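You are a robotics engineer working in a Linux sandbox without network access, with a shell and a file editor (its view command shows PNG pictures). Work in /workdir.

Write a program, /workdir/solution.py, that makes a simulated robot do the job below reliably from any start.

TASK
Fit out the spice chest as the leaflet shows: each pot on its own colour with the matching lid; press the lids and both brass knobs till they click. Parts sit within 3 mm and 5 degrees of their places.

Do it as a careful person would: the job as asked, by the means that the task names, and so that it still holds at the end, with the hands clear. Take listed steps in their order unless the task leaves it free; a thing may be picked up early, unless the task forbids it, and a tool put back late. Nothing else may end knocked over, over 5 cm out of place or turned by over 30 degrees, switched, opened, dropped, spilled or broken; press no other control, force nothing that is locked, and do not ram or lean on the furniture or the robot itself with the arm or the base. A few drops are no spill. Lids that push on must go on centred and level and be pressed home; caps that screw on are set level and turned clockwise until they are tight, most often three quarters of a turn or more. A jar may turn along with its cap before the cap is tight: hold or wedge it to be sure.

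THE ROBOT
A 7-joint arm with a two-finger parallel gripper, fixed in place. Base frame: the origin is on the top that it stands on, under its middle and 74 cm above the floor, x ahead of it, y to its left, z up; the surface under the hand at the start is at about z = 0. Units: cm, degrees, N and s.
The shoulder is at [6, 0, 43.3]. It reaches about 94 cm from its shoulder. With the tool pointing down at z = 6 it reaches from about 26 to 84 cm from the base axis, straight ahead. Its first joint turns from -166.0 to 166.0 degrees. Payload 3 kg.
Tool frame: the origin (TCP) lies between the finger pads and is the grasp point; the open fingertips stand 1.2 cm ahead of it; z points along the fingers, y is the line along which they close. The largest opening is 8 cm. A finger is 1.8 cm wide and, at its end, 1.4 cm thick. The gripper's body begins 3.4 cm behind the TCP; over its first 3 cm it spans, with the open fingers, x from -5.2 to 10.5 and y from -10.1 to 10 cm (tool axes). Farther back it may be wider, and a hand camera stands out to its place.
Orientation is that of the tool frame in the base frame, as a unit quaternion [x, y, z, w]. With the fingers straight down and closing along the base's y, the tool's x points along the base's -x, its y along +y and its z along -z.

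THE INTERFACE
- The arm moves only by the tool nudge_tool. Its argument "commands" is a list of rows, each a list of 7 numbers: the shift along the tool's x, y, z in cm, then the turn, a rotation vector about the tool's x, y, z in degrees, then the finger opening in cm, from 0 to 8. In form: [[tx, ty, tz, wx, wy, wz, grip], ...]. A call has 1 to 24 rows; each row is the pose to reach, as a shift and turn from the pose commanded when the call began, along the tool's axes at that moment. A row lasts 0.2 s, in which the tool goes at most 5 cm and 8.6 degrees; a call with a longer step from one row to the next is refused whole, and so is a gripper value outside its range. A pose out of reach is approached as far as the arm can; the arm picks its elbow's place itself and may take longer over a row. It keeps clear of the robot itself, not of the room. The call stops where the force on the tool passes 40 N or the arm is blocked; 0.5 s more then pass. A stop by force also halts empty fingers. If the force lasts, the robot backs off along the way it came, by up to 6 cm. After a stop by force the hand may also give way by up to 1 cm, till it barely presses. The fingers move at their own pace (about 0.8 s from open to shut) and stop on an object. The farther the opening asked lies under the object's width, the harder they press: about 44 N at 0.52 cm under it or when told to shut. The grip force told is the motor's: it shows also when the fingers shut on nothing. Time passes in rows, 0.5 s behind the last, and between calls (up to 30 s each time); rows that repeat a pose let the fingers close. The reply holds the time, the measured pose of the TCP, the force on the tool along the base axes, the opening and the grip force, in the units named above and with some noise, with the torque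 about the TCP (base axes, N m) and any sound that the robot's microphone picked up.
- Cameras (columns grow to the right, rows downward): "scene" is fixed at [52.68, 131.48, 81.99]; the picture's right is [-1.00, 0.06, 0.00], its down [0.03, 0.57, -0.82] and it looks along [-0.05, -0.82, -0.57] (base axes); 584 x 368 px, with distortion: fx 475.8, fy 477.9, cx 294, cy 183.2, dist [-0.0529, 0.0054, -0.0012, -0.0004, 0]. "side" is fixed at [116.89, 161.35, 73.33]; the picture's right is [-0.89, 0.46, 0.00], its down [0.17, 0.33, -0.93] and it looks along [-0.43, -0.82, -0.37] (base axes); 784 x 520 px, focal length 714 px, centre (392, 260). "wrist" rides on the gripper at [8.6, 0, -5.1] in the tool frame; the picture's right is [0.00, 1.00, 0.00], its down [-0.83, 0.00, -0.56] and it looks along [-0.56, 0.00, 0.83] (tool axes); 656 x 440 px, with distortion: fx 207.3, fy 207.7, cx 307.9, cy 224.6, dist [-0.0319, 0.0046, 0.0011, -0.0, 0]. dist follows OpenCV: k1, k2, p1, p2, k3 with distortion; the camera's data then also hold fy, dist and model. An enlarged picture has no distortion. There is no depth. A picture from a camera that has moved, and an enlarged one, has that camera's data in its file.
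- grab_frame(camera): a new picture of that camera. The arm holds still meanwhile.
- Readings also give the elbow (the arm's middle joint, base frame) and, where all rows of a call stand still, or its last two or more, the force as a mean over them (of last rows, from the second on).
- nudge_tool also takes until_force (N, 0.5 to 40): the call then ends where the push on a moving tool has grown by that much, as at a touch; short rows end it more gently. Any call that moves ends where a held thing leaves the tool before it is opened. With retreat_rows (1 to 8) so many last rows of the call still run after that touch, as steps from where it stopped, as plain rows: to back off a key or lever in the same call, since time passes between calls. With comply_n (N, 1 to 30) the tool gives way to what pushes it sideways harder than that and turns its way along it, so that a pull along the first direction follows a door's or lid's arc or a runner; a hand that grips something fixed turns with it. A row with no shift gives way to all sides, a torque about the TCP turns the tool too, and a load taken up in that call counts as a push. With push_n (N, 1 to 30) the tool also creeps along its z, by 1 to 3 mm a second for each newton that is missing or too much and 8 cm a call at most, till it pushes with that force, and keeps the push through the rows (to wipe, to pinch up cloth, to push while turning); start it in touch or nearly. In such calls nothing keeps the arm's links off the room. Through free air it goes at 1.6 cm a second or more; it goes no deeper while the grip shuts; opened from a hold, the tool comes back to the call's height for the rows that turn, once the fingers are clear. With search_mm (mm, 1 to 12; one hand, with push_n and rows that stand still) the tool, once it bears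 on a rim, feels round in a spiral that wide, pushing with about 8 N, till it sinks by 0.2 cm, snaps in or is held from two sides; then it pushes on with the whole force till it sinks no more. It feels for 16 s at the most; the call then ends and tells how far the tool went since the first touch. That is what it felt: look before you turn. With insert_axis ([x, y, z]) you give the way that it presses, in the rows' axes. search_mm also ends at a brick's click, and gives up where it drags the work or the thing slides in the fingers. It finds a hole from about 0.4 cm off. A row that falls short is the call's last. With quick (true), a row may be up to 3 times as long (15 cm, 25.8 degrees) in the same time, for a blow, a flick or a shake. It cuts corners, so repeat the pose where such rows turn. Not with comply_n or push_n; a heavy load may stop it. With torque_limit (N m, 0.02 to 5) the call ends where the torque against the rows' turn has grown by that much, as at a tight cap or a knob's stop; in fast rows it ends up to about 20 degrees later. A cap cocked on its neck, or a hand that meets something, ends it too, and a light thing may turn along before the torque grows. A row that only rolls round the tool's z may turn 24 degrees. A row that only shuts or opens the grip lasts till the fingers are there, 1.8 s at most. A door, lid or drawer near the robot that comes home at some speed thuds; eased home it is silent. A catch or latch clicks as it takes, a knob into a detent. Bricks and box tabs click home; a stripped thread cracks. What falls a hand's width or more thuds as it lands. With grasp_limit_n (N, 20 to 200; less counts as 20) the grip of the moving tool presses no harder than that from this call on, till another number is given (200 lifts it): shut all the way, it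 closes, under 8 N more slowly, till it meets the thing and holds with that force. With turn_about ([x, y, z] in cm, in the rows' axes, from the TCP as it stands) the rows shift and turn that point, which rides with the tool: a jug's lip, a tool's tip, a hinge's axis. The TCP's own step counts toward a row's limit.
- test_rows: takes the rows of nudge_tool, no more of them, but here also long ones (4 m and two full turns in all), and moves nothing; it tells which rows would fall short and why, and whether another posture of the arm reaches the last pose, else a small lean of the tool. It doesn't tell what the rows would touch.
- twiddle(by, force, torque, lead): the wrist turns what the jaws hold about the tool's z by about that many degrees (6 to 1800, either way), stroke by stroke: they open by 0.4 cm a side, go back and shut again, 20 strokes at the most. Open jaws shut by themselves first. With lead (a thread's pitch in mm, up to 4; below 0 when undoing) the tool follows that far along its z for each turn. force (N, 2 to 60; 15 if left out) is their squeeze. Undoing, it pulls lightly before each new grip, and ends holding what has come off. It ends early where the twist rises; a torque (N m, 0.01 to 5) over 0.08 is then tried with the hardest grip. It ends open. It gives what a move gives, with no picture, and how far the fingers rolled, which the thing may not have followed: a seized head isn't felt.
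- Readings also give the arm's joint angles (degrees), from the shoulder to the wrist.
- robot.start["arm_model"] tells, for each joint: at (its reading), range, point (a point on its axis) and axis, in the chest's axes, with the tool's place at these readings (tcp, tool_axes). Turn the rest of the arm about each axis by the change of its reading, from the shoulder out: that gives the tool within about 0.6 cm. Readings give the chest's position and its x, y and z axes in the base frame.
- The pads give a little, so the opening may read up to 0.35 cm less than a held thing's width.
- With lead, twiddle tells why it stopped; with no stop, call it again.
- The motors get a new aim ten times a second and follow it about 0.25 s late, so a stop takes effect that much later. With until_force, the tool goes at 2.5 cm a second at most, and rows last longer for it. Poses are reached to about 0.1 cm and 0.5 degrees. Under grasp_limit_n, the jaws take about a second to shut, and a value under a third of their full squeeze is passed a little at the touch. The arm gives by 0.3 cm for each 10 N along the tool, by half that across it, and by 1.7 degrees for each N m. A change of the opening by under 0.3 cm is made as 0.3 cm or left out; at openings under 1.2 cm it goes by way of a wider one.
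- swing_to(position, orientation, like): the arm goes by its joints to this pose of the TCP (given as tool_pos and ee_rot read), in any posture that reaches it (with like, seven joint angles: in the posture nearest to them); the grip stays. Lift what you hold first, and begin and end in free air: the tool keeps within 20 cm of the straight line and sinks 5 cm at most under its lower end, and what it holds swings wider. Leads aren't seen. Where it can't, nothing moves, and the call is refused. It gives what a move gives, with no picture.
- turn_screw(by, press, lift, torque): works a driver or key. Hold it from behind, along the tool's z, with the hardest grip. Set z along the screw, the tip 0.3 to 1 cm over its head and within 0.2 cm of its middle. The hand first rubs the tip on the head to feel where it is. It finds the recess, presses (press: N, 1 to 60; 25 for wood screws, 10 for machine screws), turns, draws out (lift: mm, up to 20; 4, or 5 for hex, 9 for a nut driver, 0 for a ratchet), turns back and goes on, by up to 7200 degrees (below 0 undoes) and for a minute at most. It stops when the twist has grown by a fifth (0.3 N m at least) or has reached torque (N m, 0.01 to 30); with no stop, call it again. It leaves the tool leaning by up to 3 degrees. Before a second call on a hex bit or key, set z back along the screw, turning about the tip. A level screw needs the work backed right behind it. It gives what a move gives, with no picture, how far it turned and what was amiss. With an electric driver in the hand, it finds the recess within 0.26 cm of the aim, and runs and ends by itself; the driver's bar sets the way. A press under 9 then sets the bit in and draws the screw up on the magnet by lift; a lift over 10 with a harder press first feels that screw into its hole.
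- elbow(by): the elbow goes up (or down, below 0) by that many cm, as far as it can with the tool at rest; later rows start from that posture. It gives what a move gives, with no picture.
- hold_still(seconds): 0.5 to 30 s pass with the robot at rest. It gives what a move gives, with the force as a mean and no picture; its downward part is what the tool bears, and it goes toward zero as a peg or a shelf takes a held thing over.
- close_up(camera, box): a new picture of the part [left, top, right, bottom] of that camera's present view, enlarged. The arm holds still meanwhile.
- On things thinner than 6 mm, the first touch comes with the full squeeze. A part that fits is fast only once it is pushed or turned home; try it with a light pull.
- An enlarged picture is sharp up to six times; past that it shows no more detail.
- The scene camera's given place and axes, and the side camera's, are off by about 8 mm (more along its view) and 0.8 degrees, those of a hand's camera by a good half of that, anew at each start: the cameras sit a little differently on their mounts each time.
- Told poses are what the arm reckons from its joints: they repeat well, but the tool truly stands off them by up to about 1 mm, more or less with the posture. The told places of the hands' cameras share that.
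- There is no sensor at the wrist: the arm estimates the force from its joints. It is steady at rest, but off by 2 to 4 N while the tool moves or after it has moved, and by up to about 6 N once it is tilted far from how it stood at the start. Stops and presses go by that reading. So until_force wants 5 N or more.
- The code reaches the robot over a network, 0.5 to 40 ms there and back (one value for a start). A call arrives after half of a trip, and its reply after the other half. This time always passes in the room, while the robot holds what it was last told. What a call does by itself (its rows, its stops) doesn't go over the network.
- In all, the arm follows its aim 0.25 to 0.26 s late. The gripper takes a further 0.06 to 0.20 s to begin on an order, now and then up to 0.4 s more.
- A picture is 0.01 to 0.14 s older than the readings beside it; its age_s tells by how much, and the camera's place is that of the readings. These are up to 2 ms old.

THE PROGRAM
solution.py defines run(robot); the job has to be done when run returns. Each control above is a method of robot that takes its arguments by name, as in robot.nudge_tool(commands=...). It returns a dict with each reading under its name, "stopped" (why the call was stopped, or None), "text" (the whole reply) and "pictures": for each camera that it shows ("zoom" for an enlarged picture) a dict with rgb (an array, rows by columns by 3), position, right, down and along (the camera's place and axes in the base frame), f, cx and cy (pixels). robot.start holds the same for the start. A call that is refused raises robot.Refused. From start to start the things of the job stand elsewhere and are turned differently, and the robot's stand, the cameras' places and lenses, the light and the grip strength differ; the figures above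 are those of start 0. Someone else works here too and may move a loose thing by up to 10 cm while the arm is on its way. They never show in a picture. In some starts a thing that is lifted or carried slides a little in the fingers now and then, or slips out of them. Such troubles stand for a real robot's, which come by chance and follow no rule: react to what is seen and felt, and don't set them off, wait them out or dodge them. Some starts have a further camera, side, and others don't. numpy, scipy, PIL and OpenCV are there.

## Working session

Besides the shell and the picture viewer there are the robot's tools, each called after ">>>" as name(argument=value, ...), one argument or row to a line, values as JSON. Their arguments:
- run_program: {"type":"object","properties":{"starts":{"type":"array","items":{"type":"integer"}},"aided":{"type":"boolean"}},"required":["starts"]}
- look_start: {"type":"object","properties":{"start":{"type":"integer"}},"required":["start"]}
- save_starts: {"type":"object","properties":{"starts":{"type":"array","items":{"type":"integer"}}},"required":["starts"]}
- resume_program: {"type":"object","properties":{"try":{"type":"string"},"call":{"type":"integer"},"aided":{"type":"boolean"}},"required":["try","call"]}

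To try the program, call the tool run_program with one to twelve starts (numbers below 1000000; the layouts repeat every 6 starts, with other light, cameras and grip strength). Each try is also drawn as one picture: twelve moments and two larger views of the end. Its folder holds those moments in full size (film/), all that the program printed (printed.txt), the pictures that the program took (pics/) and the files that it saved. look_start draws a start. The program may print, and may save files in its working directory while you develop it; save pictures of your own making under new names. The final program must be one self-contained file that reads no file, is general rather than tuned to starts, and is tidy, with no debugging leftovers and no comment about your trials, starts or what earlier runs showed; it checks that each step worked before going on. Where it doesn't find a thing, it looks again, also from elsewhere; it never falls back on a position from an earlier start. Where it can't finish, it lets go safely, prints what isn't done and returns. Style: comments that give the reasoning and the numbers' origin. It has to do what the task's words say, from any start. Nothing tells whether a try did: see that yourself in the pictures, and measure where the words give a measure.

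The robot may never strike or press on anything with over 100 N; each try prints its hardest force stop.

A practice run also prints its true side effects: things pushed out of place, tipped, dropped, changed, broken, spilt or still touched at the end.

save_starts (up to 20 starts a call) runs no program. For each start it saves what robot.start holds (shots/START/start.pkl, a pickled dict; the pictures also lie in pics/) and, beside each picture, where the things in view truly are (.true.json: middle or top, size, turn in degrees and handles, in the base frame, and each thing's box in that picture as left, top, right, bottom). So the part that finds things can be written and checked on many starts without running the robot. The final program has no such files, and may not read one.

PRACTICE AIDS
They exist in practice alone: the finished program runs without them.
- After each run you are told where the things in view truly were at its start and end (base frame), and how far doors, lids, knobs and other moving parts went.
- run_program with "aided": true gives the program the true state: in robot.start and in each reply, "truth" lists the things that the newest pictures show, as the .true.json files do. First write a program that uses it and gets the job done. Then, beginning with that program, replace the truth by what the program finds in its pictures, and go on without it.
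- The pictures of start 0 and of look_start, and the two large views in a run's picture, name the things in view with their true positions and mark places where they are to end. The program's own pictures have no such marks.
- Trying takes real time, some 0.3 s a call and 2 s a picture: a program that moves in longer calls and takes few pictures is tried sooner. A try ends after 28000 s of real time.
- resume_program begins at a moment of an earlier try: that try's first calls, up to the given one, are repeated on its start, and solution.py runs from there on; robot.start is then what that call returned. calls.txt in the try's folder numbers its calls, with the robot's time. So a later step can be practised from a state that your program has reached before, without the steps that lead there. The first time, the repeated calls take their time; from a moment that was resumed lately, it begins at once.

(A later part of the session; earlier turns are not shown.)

View /workdir/pics/a.png

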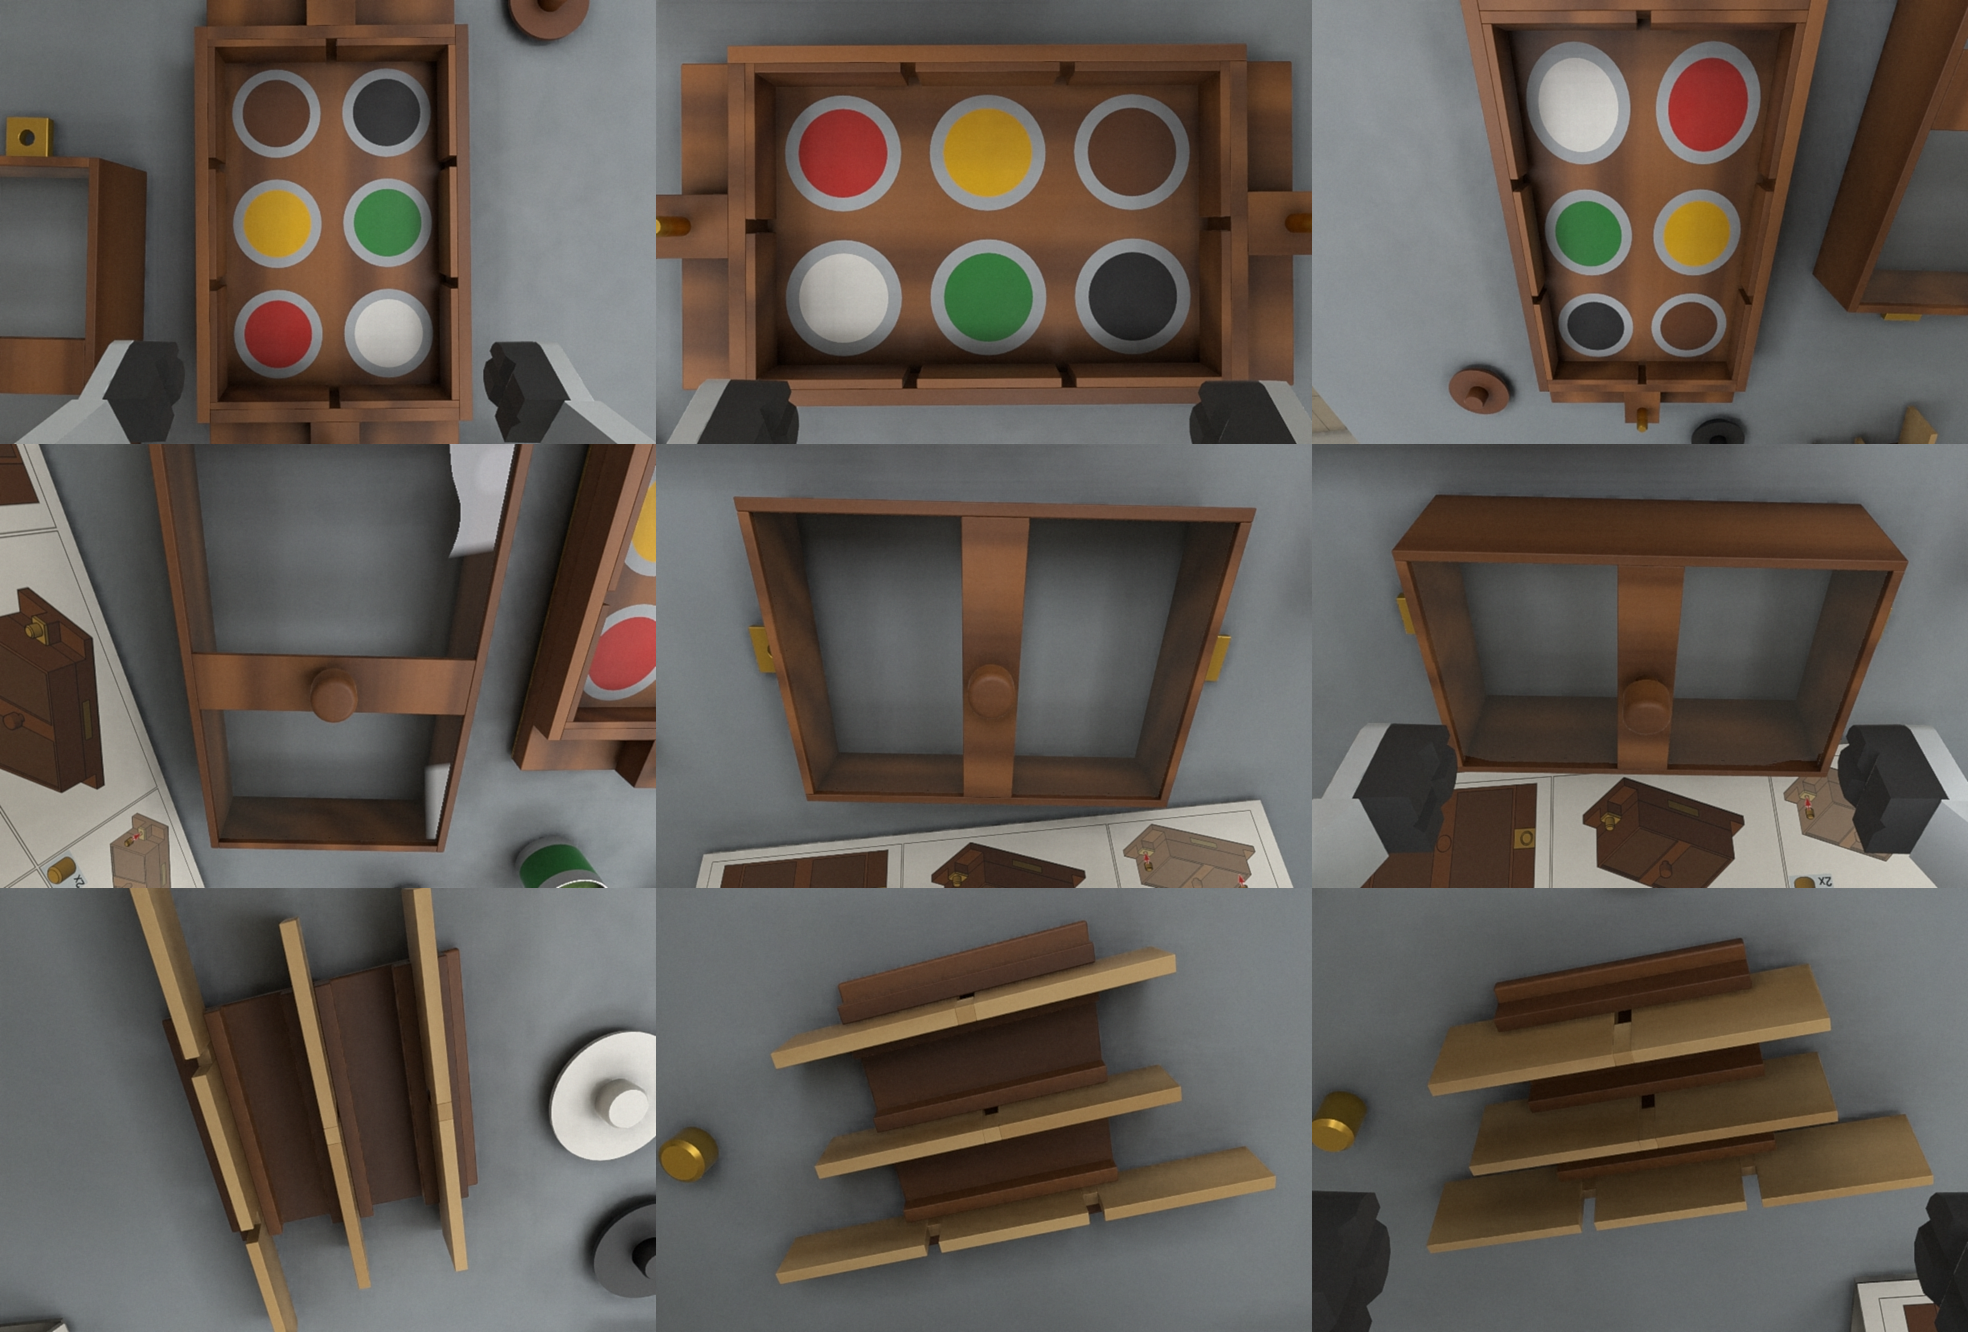

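View /workdir/pics/b.png

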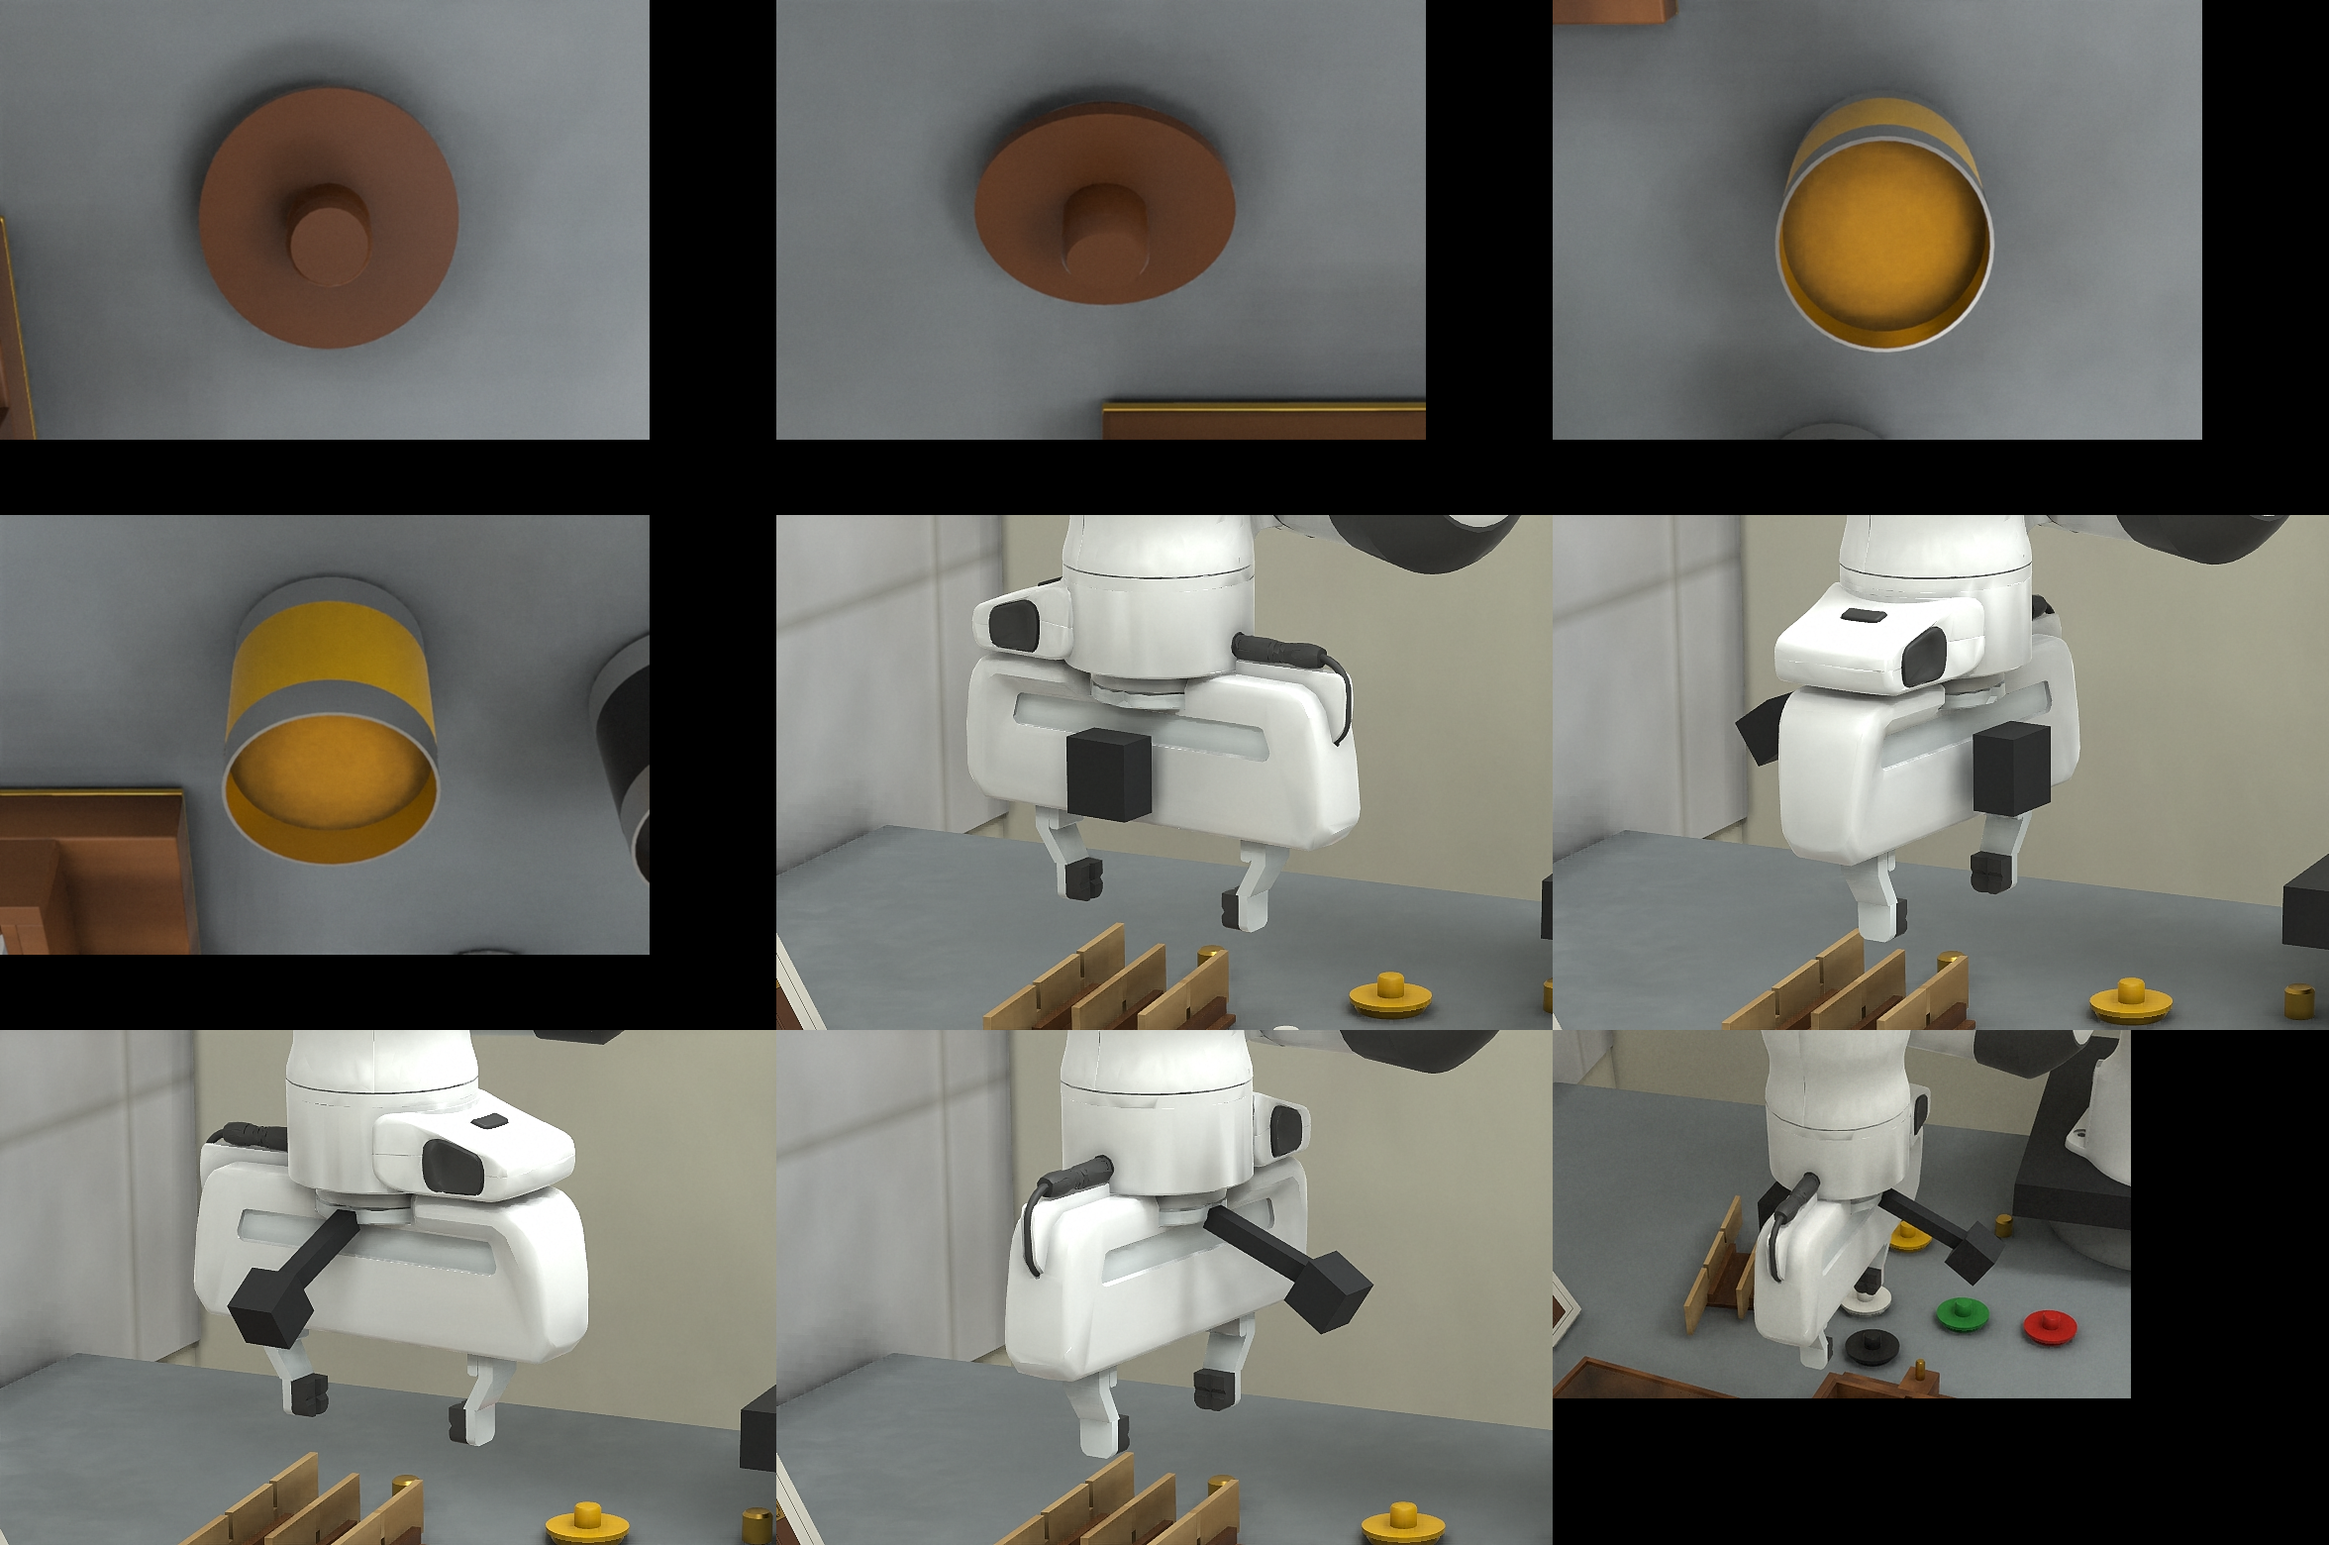

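```bash
cd /workdir; cat > dev/m1.py <<'E'
import pickle,numpy as np
from scipy.spatial.transform import Rotation as Rot
np.set_printoptions(precision=3,suppress=True,linewidth=180)
for s in range(18):
    st=pickle.load(open(f'shots/{s}/start.pkl','rb')); w=st['pictures']['wrist']; R=Rot.from_quat(st['ee_rot']).as_matrix()
    print(s,st['chest position'],st['arm_model']['point'][0],st['tool_pos'],R.T@(w['position']-st['tool_pos']),R.T@w['along'],w['f'],w['fy'],w['cx'],w['cy'],list(st['pictures']),st['joint angles'],w['rgb'].mean((0,1)).round())
L=pickle.load(open('runs/003_start5/log.pkl','rb'))
for i,P in enumerate(L):
    if P['cam']=='wrist':
        R=P['R']; print(i,R.T@(P['position']-P['p']),R.T@P['along'],R.T@P['right'],P['box'],P['f'],P['cx'],P['cy'],P['age_s'],P['rgb'].shape)
    if i>14: break
E
python3 dev/m1.py
```

```text
0 [0.0, 0.0, 43.31] [6.0, 0.0, 0.0] [47.02, 30.23, 27.44] [ 8.68  -0.01  -5.063] [-0.56   0.001  0.829] 207.3 207.7 307.9 224.6 ['scene', 'wrist', 'side'] [35.6, 7.4, 0.8, 135.0, -0.2, 37.8, 36.5] [129. 124. 118.]
1 [0.01, 0.01, 43.31] [6.0, 0.0, 0.0] [25.08, -36.46, 28.05] [ 8.7  -0.04 -5.04] [-0.562  0.001  0.827] 207.3 207.7 307.9 224.6 ['scene', 'wrist', 'side'] [-62.0, -7.9, -0.4, 153.5, -0.1, 34.5, -62.3] [80. 78. 73.]
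2 [0.02, -0.01, 43.28] [6.0, 0.0, 0.0] [50.82, 3.48, 24.63] [ 8.61  0.09 -5.02] [-0.563 -0.002  0.827] 207.3 207.7 307.9 224.6 ['scene', 'wrist', 'side'] [3.4, 2.9, 1.0, 147.2, -0.1, 30.0, 4.5] [107. 104.  94.]
3 [-0.0, -0.0, 43.3] [6.0, 0.0, 0.0] [43.45, -9.02, 31.92] [ 8.68 -0.01 -5.04] [-0.56   0.001  0.828] 207.3 207.7 307.9 224.6 ['scene', 'wrist', 'side'] [3.0, -18.8, -17.6, 156.3, -8.3, 41.9, -7.4] [108. 106. 100.]
4 [-0.0, -0.01, 43.31] [6.0, 0.0, 0.0] [32.1, 26.26, 35.48] [ 8.57 -0.06 -5.05] [-0.563  0.001  0.827] 207.3 207.7 307.9 224.6 ['scene', 'wrist', 'side'] [42.3, -25.3, 2.9, 156.7, 1.6, 48.6, 43.9] [128. 119. 111.]
5 [0.0, 0.0, 43.3] [6.0, 0.0, 0.0] [47.53, -9.66, 35.47] [ 8.59  -0.086 -5.047] [-0.563  0.     0.827] 207.3 207.7 307.9 224.6 ['scene', 'wrist', 'side'] [1.0, -15.3, -14.1, 147.2, -5.1, 47.7, -9.5] [109. 105.  97.]
6 [0.02, 0.0, 43.3] [6.0, 0.0, 0.0] [47.49, -9.92, 25.83] [ 8.89   0.098 -4.86 ] [-0.562 -0.001  0.827] 207.3 207.7 307.9 224.6 ['scene', 'wrist', 'side'] [-12.8, -2.3, -0.7, 151.2, -0.1, 31.0, -13.5] [122. 112.  98.]
7 [-0.01, 0.0, 43.29] [6.0, 0.0, 0.0] [17.13, -44.21, 26.12] [ 8.68  0.06 -5.06] [-0.561 -0.001  0.828] 207.3 207.7 307.9 224.6 ['scene', 'wrist', 'side'] [-75.2, 1.5, -0.7, 145.7, 0.0, 32.8, -75.9] [77. 78. 74.]
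8 [-0.01, -0.0, 43.29] [6.0, 0.0, 0.0] [49.37, 26.39, 30.84] [ 8.64  -0.055 -5.017] [-0.56  -0.     0.828] 207.3 207.7 307.9 224.6 ['scene', 'wrist', 'side'] [30.3, 3.2, 1.0, 134.5, -0.2, 42.2, 31.2] [114. 111. 104.]
9 [0.01, 0.01, 43.3] [6.0, 0.0, 0.0] [48.5, -2.17, 29.67] [ 8.7   0.01 -5.03] [-0.562  0.001  0.827] 207.3 207.7 307.9 224.6 ['scene', 'wrist', 'side'] [6.9, -8.2, -10.1, 150.4, -2.3, 37.6, -1.3] [106.  89.  76.]
10 [-0.01, -0.01, 43.3] [6.0, 0.0, 0.0] [49.03, 11.15, 30.34] [ 8.64  0.08 -5.04] [-0.563 -0.001  0.827] 207.3 207.7 307.9 224.6 ['scene', 'wrist', 'side'] [12.4, -5.9, 2.2, 146.6, 0.3, 39.2, 14.3] [97. 93. 88.]
11 [-0.01, 0.01, 43.3] [6.0, 0.0, 0.0] [40.84, -18.7, 25.52] [ 8.6   -0.072 -5.04 ] [-0.562 -0.     0.827] 207.3 207.7 307.9 224.6 ['scene', 'wrist', 'side'] [-28.0, -6.4, -0.2, 156.9, 0.1, 29.5, -28.1] [99. 95. 86.]
12 [-0.01, 0.01, 43.3] [6.0, 0.0, 0.0] [39.51, 29.0, 28.67] [ 8.56   0.07  -5.023] [-0.564  0.     0.826] 207.3 207.7 307.9 224.6 ['scene', 'wrist', 'side'] [39.0, -3.8, 1.9, 147.4, 0.3, 36.4, 40.7] [134. 132. 120.]
13 [0.02, 0.01, 43.31] [6.0, 0.0, 0.0] [40.5, -26.62, 34.44] [ 8.54   0.01  -5.033] [-0.562  0.002  0.827] 207.3 207.7 307.9 224.6 ['scene', 'wrist', 'side'] [-36.3, -12.0, -1.4, 146.1, -0.4, 46.0, -37.3] [101.  96.  86.]
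14 [-0.0, -0.0, 43.31] [6.0, 0.0, 0.0] [43.7, 16.16, 30.0] [ 8.4   -0.04  -4.813] [-0.564  0.     0.826] 207.3 207.7 307.9 224.6 ['scene', 'wrist', 'side'] [21.0, -10.9, 2.2, 152.9, 0.7, 38.1, 22.6] [104. 101.  91.]
15 [0.0, -0.01, 43.29] [6.0, 0.0, 0.0] [48.73, -7.14, 30.17] [ 8.69   0.008 -5.065] [-0.561 -0.002  0.828] 207.3 207.7 307.9 224.6 ['scene', 'wrist', 'side'] [27.4, -9.4, -37.8, 148.7, -8.6, 38.9, -3.3] [99. 96. 92.]
16 [-0.01, -0.02, 43.3] [6.0, 0.0, 0.0] [54.23, 5.56, 29.42] [ 8.68  -0.023 -5.05 ] [-0.561 -0.     0.828] 207.3 207.7 307.9 224.6 ['scene', 'wrist', 'side'] [6.2, 1.6, 0.3, 139.2, 0.2, 39.2, 6.3] [98. 92. 85.]
17 [0.01, -0.0, 43.31] [6.0, 0.0, 0.0] [44.63, -16.7, 28.65] [ 8.67   0.053 -5.003] [-0.562  0.001  0.827] 207.3 207.7 307.9 224.6 ['scene', 'wrist', 'side'] [-22.7, -7.3, -0.7, 151.5, -0.2, 35.8, -23.2] [134. 127. 117.]
0 [ 8.581 -0.069 -5.04 ] [-0.563 -0.001  0.826] [-0.001  1.     0.   ] None 207.3 307.9 224.6 0.073 (440, 656, 3)
1 [ 8.608 -0.045 -5.073] [-0.563 -0.     0.826] [-0.  1.  0.] None 207.3 307.9 224.6 0.08 (440, 656, 3)
2 [ 8.616 -0.047 -5.067] [-0.563 -0.     0.826] [-0.  1.  0.] [np.float64(141.82674097581256), np.float64(112.95119873505448), np.float64(476.50542217163036), np.float64(337.43080197615177)] 394.2 326.7 222.7 0.076 (444, 656, 3)
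3 [ 8.618 -0.073 -5.047] [-0.564  0.     0.826] [0.001 1.    0.   ] None 207.3 307.9 224.6 0.083 (440, 656, 3)
4 [ 8.618 -0.074 -5.057] [-0.564  0.     0.826] [0.001 1.    0.   ] [np.float64(132.66784698811605), np.float64(43.60068343960515), np.float64(484.0998532513298), np.float64(279.3172730063949)] 370.3 327.7 341.6 0.079 (444, 656, 3)
7 [ 8.66  -0.043 -5.048] [-0.562 -0.     0.827] [0.    1.    0.001] None 207.3 307.9 224.6 0.081 (440, 656, 3)
8 [ 8.66  -0.043 -5.048] [-0.562 -0.     0.827] [-0.     1.     0.001] [np.float64(178.84427094285118), np.float64(137.04969039920024), np.float64(437.03006805401094), np.float64(310.22309090058786)] 515.6 328.9 225.2 0.088 (444, 656, 3)
9 [ 8.664 -0.028 -5.043] [-0.562 -0.001  0.827] [0.001 1.    0.001] None 207.3 307.9 224.6 0.085 (440, 656, 3)
10 [ 8.664 -0.028 -5.043] [-0.562 -0.001  0.827] [0.001 1.    0.001] [np.float64(174.6390219259958), np.float64(72.01054675622031), np.float64(443.37050614125945), np.float64(252.25727397377517)] 490.5 326.4 375.2 0.091 (444, 656, 3)
13 [ 8.622  0.071 -5.027] [-0.563  0.001  0.826] [ 0.002  1.    -0.   ] None 207.3 307.9 224.6 0.071 (440, 656, 3)
14 [ 8.622  0.071 -5.027] [-0.563  0.001  0.826] [ 0.002  1.    -0.   ] [np.float64(141.3573622838509), np.float64(111.86163254176557), np.float64(476.73655480065713), np.float64(336.81109093718436)] 394.2 326.7 224.7 0.078 (444, 656, 3)
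15 [ 8.658  0.072 -5.056] [-0.56   0.001  0.828] [-0.     1.    -0.001] None 207.3 307.9 224.6 0.074 (440, 656, 3)
```

```bash
cd /workdir; cat > dev/m1.py <<'E'
import pickle,numpy as np
from scipy.spatial.transform import Rotation as Rot
np.set_printoptions(precision=3,suppress=True,linewidth=180)
L=[P for P in pickle.load(open('runs/003_start5/log.pkl','rb')) if P['cam']=='wrist' and P['box'] is not None]
C=[np.c_[P['right'],P['down'],P['along']] for P in L]
M=Rot.from_matrix([P['R'].T@c for P,c in zip(L,C)]).mean().as_matrix(); print(M.round(5))
Rs=[c@M.T for c in C]
A=np.vstack([np.c_[R,np.eye(3)] for R in Rs]); b=np.concatenate([P['position']-P['p'] for P in L])
x=np.linalg.lstsq(A,b,rcond=None)[0]; print(x)
for P,R,r in zip(L,Rs,(b-A@x).reshape(-1,3)): print(P['p'],r,P['position']-P['p']-R@x[:3],np.degrees(Rot.from_matrix(R@P['R'].T).as_rotvec()))
E
python3 dev/m1.py
```

```text
[[ 0.001 -0.827 -0.563]
 [ 1.     0.001  0.001]
 [-0.001 -0.563  0.827]]
[ 8.627 -0.01  -5.066  0.021 -0.065 -0.017]
[ 54.32 -19.26  16.01] [-0.013  0.008  0.015] [ 0.008 -0.057 -0.002] [-0.102 -0.025 -0.041]
[ 51.61 -18.7   18.78] [-0.012 -0.012  0.026] [ 0.009 -0.077  0.009] [-0.068 -0.113 -0.046]
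[ 50.77 -14.35  15.96] [0.023 0.013 0.016] [ 0.044 -0.052 -0.   ] [-0.064 -0.088 -0.034]
[ 50.4  -17.26  18.87] [ 0.004  0.017 -0.016] [ 0.025 -0.047 -0.033] [-0.08  -0.091 -0.033]
[ 45.98 -17.94  15.96] [-0.02  -0.021 -0.016] [ 0.001 -0.085 -0.033] [0.004 0.026 0.046]
[ 48.84 -18.38  18.81] [ 0.015 -0.014 -0.019] [ 0.036 -0.079 -0.035] [-0.065 -0.161 -0.081]
[ 49.58 -22.84  16.04] [0.004 0.013 0.004] [ 0.025 -0.051 -0.013] [-0.038 -0.059  0.038]
[ 50.03 -19.95  18.81] [-0.025  0.007 -0.006] [-0.004 -0.058 -0.022] [-0.009 -0.105 -0.02 ]
[ 55.74 -39.08  21.79] [0.    0.    0.004] [ 0.021 -0.064 -0.012] [-0.068 -0.001  0.024]
[ 54.17 -40.13  21.76] [-0.007 -0.003 -0.021] [ 0.014 -0.067 -0.037] [-0.031  0.05  -0.018]
[ 55.66 -29.27  17.51] [ 0.004 -0.001 -0.008] [ 0.025 -0.066 -0.024] [ 0.03  -0.044  0.051]
[ 22.95 -36.68  19.79] [ 0.024 -0.022  0.012] [ 0.045 -0.086 -0.004] [-0.034  0.061 -0.01 ]
[ 21.34 -37.65  19.76] [-0.004  0.011  0.015] [ 0.017 -0.054 -0.001] [ 0.008 -0.135  0.029]
[ 22.79 -26.74  15.49] [-0.005 -0.018 -0.001] [ 0.015 -0.082 -0.018] [ 0.044 -0.078  0.025]
[39.82 -3.5  18.89] [-0.008  0.009  0.   ] [ 0.013 -0.056 -0.016] [-0.052 -0.028  0.023]
[38.2  -4.65 18.77] [0.021 0.022 0.019] [ 0.042 -0.043  0.002] [-0.032 -0.051  0.004]
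[39.71  6.44 14.39] [-0.023 -0.01   0.013] [-0.002 -0.074 -0.004] [-0.111 -0.035  0.095]
[70.88 -9.09 20.88] [-0.009  0.015 -0.018] [ 0.012 -0.05  -0.034] [-0.028 -0.086 -0.007]
[ 69.34 -10.3   20.79] [ 0.031 -0.015 -0.011] [ 0.052 -0.08  -0.027] [ 0.011  0.001 -0.007]
[70.77  0.54 16.56] [-0.002  0.001 -0.01 ] [ 0.018 -0.064 -0.026] [0.045 0.004 0.035]
```

```bash
cd /workdir; cat > dev/mlib.py <<'E'
import pickle,numpy as np,cv2
from scipy.spatial.transform import Rotation as Rot
from scipy.optimize import least_squares
np.set_printoptions(precision=3,suppress=True,linewidth=180)
def rz(a): return Rot.from_euler('z',a,degrees=True).as_matrix()
class V:
    def __init__(s,P):
        s.P=P; s.rgb=P['rgb']; s.im=cv2.GaussianBlur(s.rgb.astype(np.float32),(0,0),0.7); s.set(np.zeros(7))
    def set(s,d):
        P=s.P; C=Rot.from_matrix(np.c_[P['right'],P['down'],P['along']]).as_matrix()
        s.pos=P['position']+C@d[:3]; s.C=C@Rot.from_rotvec(d[3:6],degrees=True).as_matrix(); s.k=1+d[6]/100
    def proj(s,X):
        P=s.P; d=(np.asarray(X)-s.pos)@s.C; x=d[...,0]/d[...,2]*s.k; y=d[...,1]/d[...,2]*s.k
        if 'dist' in P:
            k1,k2,p1,p2,k3=P['dist']; r=x*x+y*y; g=1+r*(k1+r*(k2+r*k3))
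            x,y=x*g+2*p1*x*y+p2*(r+2*x*x),y*g+p1*(r+2*y*y)+2*p2*x*y
        return np.stack([P['cx']-OFF+P['f']*x,P['cy']-OFF+P.get('fy',P['f'])*y],-1)
    def ray(s,uv):
        P=s.P; d=np.array([(uv[0]+OFF-P['cx'])/P['f']/s.k,(uv[1]+OFF-P['cy'])/P['f']/s.k,1]); d=s.C@d; return d/np.linalg.norm(d)
    def edges(s,X,T,w):
        uv=s.proj(X); t=s.proj(X+.01*T)-uv; t/=np.linalg.norm(t,axis=1)[:,None]; n=np.c_[t[:,1],-t[:,0]]
        o=np.arange(-w-1,w+1.01,.5); m=(uv[:,None]+n[:,None]*o[None,:,None])
        pr=sum(cv2.remap(s.im,(m+k*t[:,None]).astype(np.float32),None,cv2.INTER_LINEAR,borderMode=cv2.BORDER_REPLICATE) for k in(-2,-1,0,1,2))/5
        g=np.linalg.norm(pr[:,2:]-pr[:,:-2],axis=2); o=o[1:-1]
        pk=(g[:,1:-1]>=g[:,2:])&(g[:,1:-1]>g[:,:-2]); i=np.argmax(pk*g[:,1:-1]*np.exp(-.5*(o[1:-1]/w*1.5)**2),1)+1; r=np.arange(len(X))
        a,b,c=g[r,i-1],g[r,i],g[r,i+1]; off=o[i]+.25*(a-c)/np.minimum(a-2*b+c,-1e-6)
        H,W=s.rgb.shape[:2]; ok=pk[r,i-1]&(b>3)&(uv[:,0]>3)&(uv[:,1]>3)&(uv[:,0]<W-4)&(uv[:,1]<H-4)
        return uv+n*off[:,None],n,ok
OFF=.5
def circ(c,r,n=48):
    a=np.arange(n)*2*np.pi/n; return np.array(c)+r*np.c_[np.cos(a),np.sin(a),0*a],np.c_[-np.sin(a),np.cos(a),0*a]
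def tri(*obs):
    A=np.zeros((3,3));b=np.zeros(3)
    for v,uv in obs:
        d=v.ray(uv); M=np.eye(3)-np.outer(d,d); A+=M; b+=M@v.pos
    X=np.linalg.solve(A,b); return X,max(np.linalg.norm(v.proj(X)-uv) for v,uv in obs)
def ortho(v,o,ex,ey,xr,yr,res=50,grid=1):
    xs=np.arange(xr[0]*res,xr[1]*res+1)/res; ys=np.arange(yr[1]*res,yr[0]*res-1,-1)/res
    X=np.array(o)+xs[None,:,None]*ex+ys[:,None,None]*ey
    im=cv2.remap(v.rgb,v.proj(X).astype(np.float32),None,cv2.INTER_CUBIC)
    im=np.clip(im*1.4,0,255).astype(np.uint8)
    for x in np.arange(np.ceil(xr[0]),xr[1],grid):
        cv2.putText(im,'%g'%x,(int((x-xr[0])*res)-6,12),0,.4,(0,255,255))
        for y in np.arange(np.ceil(yr[0]),yr[1],grid):
            cv2.drawMarker(im,(int(round((x-xr[0])*res)),int(round((yr[1]-y)*res))),(0,255,255),0,5)
    for y in np.arange(np.ceil(yr[0]),yr[1],grid): cv2.putText(im,'%g'%y,(2,int((yr[1]-y)*res)+4),0,.4,(0,255,255))
    return im
def save(name,ims,n=1):
    w=max(i.shape[1] for i in ims);h=max(i.shape[0] for i in ims)
    M=np.zeros((h*((len(ims)+n-1)//n),w*n,3),np.uint8)
    for k,i in enumerate(ims): M[k//n*h:k//n*h+i.shape[0],k%n*w:k%n*w+i.shape[1]]=i
    cv2.imwrite(f'/workdir/pics/{name}.png',M[...,::-1])
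E
cat > dev/m2.py <<'E'
import mlib
from mlib import *
L=[P for P in pickle.load(open('runs/003_start5/log.pkl','rb')) if P['cam']=='wrist']
def model(x):
    XX=[circ([i*x[4],j*x[5]/2,0],r) for i in(-1,0,1) for j in(-1,1) for r in x[6:8]]
    R=rz(x[3]); return np.vstack([a for a,b in XX])@R.T+x[:3],np.vstack([b for a,b in XX])@R.T
for off,sel,fk in [(.5,slice(1,16,2),1),(.5,slice(1,16,2),0),(0,slice(1,16,2),0),(.5,slice(0,16,2),0),(0,slice(0,16,2),0)]:
    mlib.OFF=off
    vs=[V(P) for P in L[sel]]
    if fk:
        x=np.r_[50.2,-18.6,1,172,6.25,6.25,2.5,1.9,np.zeros(7)]
        # colour blobs for a first guess
        obs=[]
        for v in vs:
            hsv=cv2.cvtColor(v.rgb,cv2.COLOR_RGB2HSV).astype(int)
            for (i,j),m in [((0,-1),(abs(hsv[...,0]-63)<15)&(hsv[...,1]>90)),((0,1),(abs(hsv[...,0]-23)<5)&(hsv[...,1]>150)&(hsv[...,2]>140)),((-1,1),((hsv[...,0]+4)%180<8)&(hsv[...,1]>150))]:
                n,l,st,c=cv2.connectedComponentsWithStats(m.astype(np.uint8)); u=v.proj(x[:3]+rz(172)@[i*6.25,j*3.1,0])
                k=np.argmin(np.linalg.norm(c-u,axis=1)[1:]+1e3*(st[1:,4]<1000))+1; obs.append((v,np.array([i*6.25,j*3.125,0]),c[k]))
        def f(y):
            for v in vs: v.set(np.r_[y[4:],0])
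            return np.concatenate([v.proj(y[:3]+rz(y[3])@X)-c for v,X,c in obs])
        r=least_squares(f,np.r_[x[:4],np.zeros(6)],loss='soft_l1'); x[:4]=r.x[:4]; x[8:14]=r.x[4:]; print(r.x,np.abs(r.fun).mean())
    for w in (4,3,2):
        X,T=model(x)
        for v in vs: v.set(x[8:]*[1,1,1,1,1,1,fk])
        E=[v.edges(X,T,w) for v in vs]
        def f(y,sep=False):
            X,T=model(y); out=[]
            for v,(e,n,ok) in zip(vs,E): v.set(y[8:]*[1,1,1,1,1,1,fk]); out.append(((v.proj(X)-e)*n).sum(1)[ok])
            return out if sep else np.concatenate(out)
        x=least_squares(f,x,loss='soft_l1').x
    print(off,fk,x,np.array([np.sqrt(np.mean(o**2)) for o in f(x,1)]))
    if off==.5 and sel.start==1 and not fk: np.save('dev/x5.npy',x*np.r_[np.ones(14),0])
E
python3 dev/m2.py
```

```text
[ 50.252 -18.643   2.249 172.583  -0.468  -0.003   0.387  -0.126   0.648   0.123] 37.45635070590567
0.5 1 [ 50.25  -18.605   1.732 172.526   6.67    6.666   2.668   2.021  -0.259   0.109  -0.552   0.176   0.074  -0.119   0.004] [0.278 0.132 0.336 0.272 0.232 0.341 0.184 0.197]
0.5 0 [ 50.25  -18.605   1.732 172.526   6.67    6.667   2.668   2.021  -0.26    0.11   -0.551   0.178   0.075  -0.119   0.004] [0.278 0.131 0.336 0.273 0.232 0.341 0.184 0.196]
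0 0 [ 50.25  -18.605   1.91  172.538   6.565   6.561   2.626   1.989  -0.231   0.136  -0.353   0.108   0.15   -0.133   0.004] [0.288 0.137 0.337 0.271 0.23  0.342 0.19  0.196]
0.5 0 [ 50.255 -18.603   2.112 172.533   6.443   6.441   2.578   1.969  -0.255   0.104  -0.089   0.207   0.09   -0.12    0.004] [0.213 0.737 0.223 0.646 0.395 0.441 0.573 0.348]
0 0 [ 50.254 -18.603   2.225 172.524   6.372   6.371   2.55    1.947  -0.233   0.093   0.048   0.124   0.105  -0.115   0.004] [0.183 0.805 0.201 0.669 0.386 0.426 0.559 0.322]
```

```bash
cd /workdir; sed -i 's/XX=\[circ(\[i\*x\[4\],j\*x\[5\]\/2,0\]/XX=[circ([i*6.5,j*6.5\/2,0]/' dev/m2.py; python3 dev/m2.py
cat > dev/m3.py <<'E'
from mlib import *
L=[P for P in pickle.load(open('runs/003_start5/log.pkl','rb')) if P['cam']=='wrist']
x=np.load('dev/x5.npy'); vs=[V(P) for P in L[1::2]]
for v in vs: v.set(x[8:])
R=rz(x[3]); o=np.r_[x[:2],0]
save('a',[ortho(vs[i],o+[0,0,4.2],R[:,0],R[:,1],(-15,15),(-8.5,8.5),32) for i in (0,1,2,3,5,7)],2)
E
python3 dev/m3.py
```

```text
[ 50.252 -18.643   2.249 172.583  -0.468  -0.003   0.387  -0.126   0.648   0.123] 37.45635070590567
0.5 1 [   50.25    -18.606     2.017   172.534 -1717.791 -2087.823     2.601     1.97     -0.254     0.094    -0.167     0.147     0.078    -0.126    -0.242] [0.294 0.142 0.339 0.268 0.228 0.336 0.182 0.195]
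0.5 0 [    50.25     -18.606      2.016    172.534  25389.916 -53027.624      2.601      1.97      -0.254      0.082     -0.218      0.117      0.079     -0.126     -0.242] [0.295 0.142 0.338 0.27  0.227 0.338 0.179 0.195]
0 0 [     50.25      -18.606       2.017     172.541  341013.588 -306048.348       2.601       1.97       -0.229       0.124      -0.227       0.085       0.152      -0.136
      -0.242] [0.294 0.138 0.338 0.271 0.227 0.341 0.188 0.195]
0.5 0 [     50.255     -18.603       2.016     172.518 3120612.566  868474.786       2.601       1.986      -0.265       0.102      -0.203       0.198       0.11       -0.099
      -0.242] [0.3   0.71  0.232 0.655 0.39  0.44  0.582 0.345]
0 0 [ 5.025e+01 -1.860e+01  2.012e+00  1.725e+02 -1.582e+08  5.208e+07  2.601e+00  1.986e+00 -2.557e-01  8.760e-02 -2.046e-01  1.050e-01  1.469e-01 -6.885e-02 -2.422e-01] [0.459 0.747 0.224 0.691 0.396 0.426 0.583 0.322]
```

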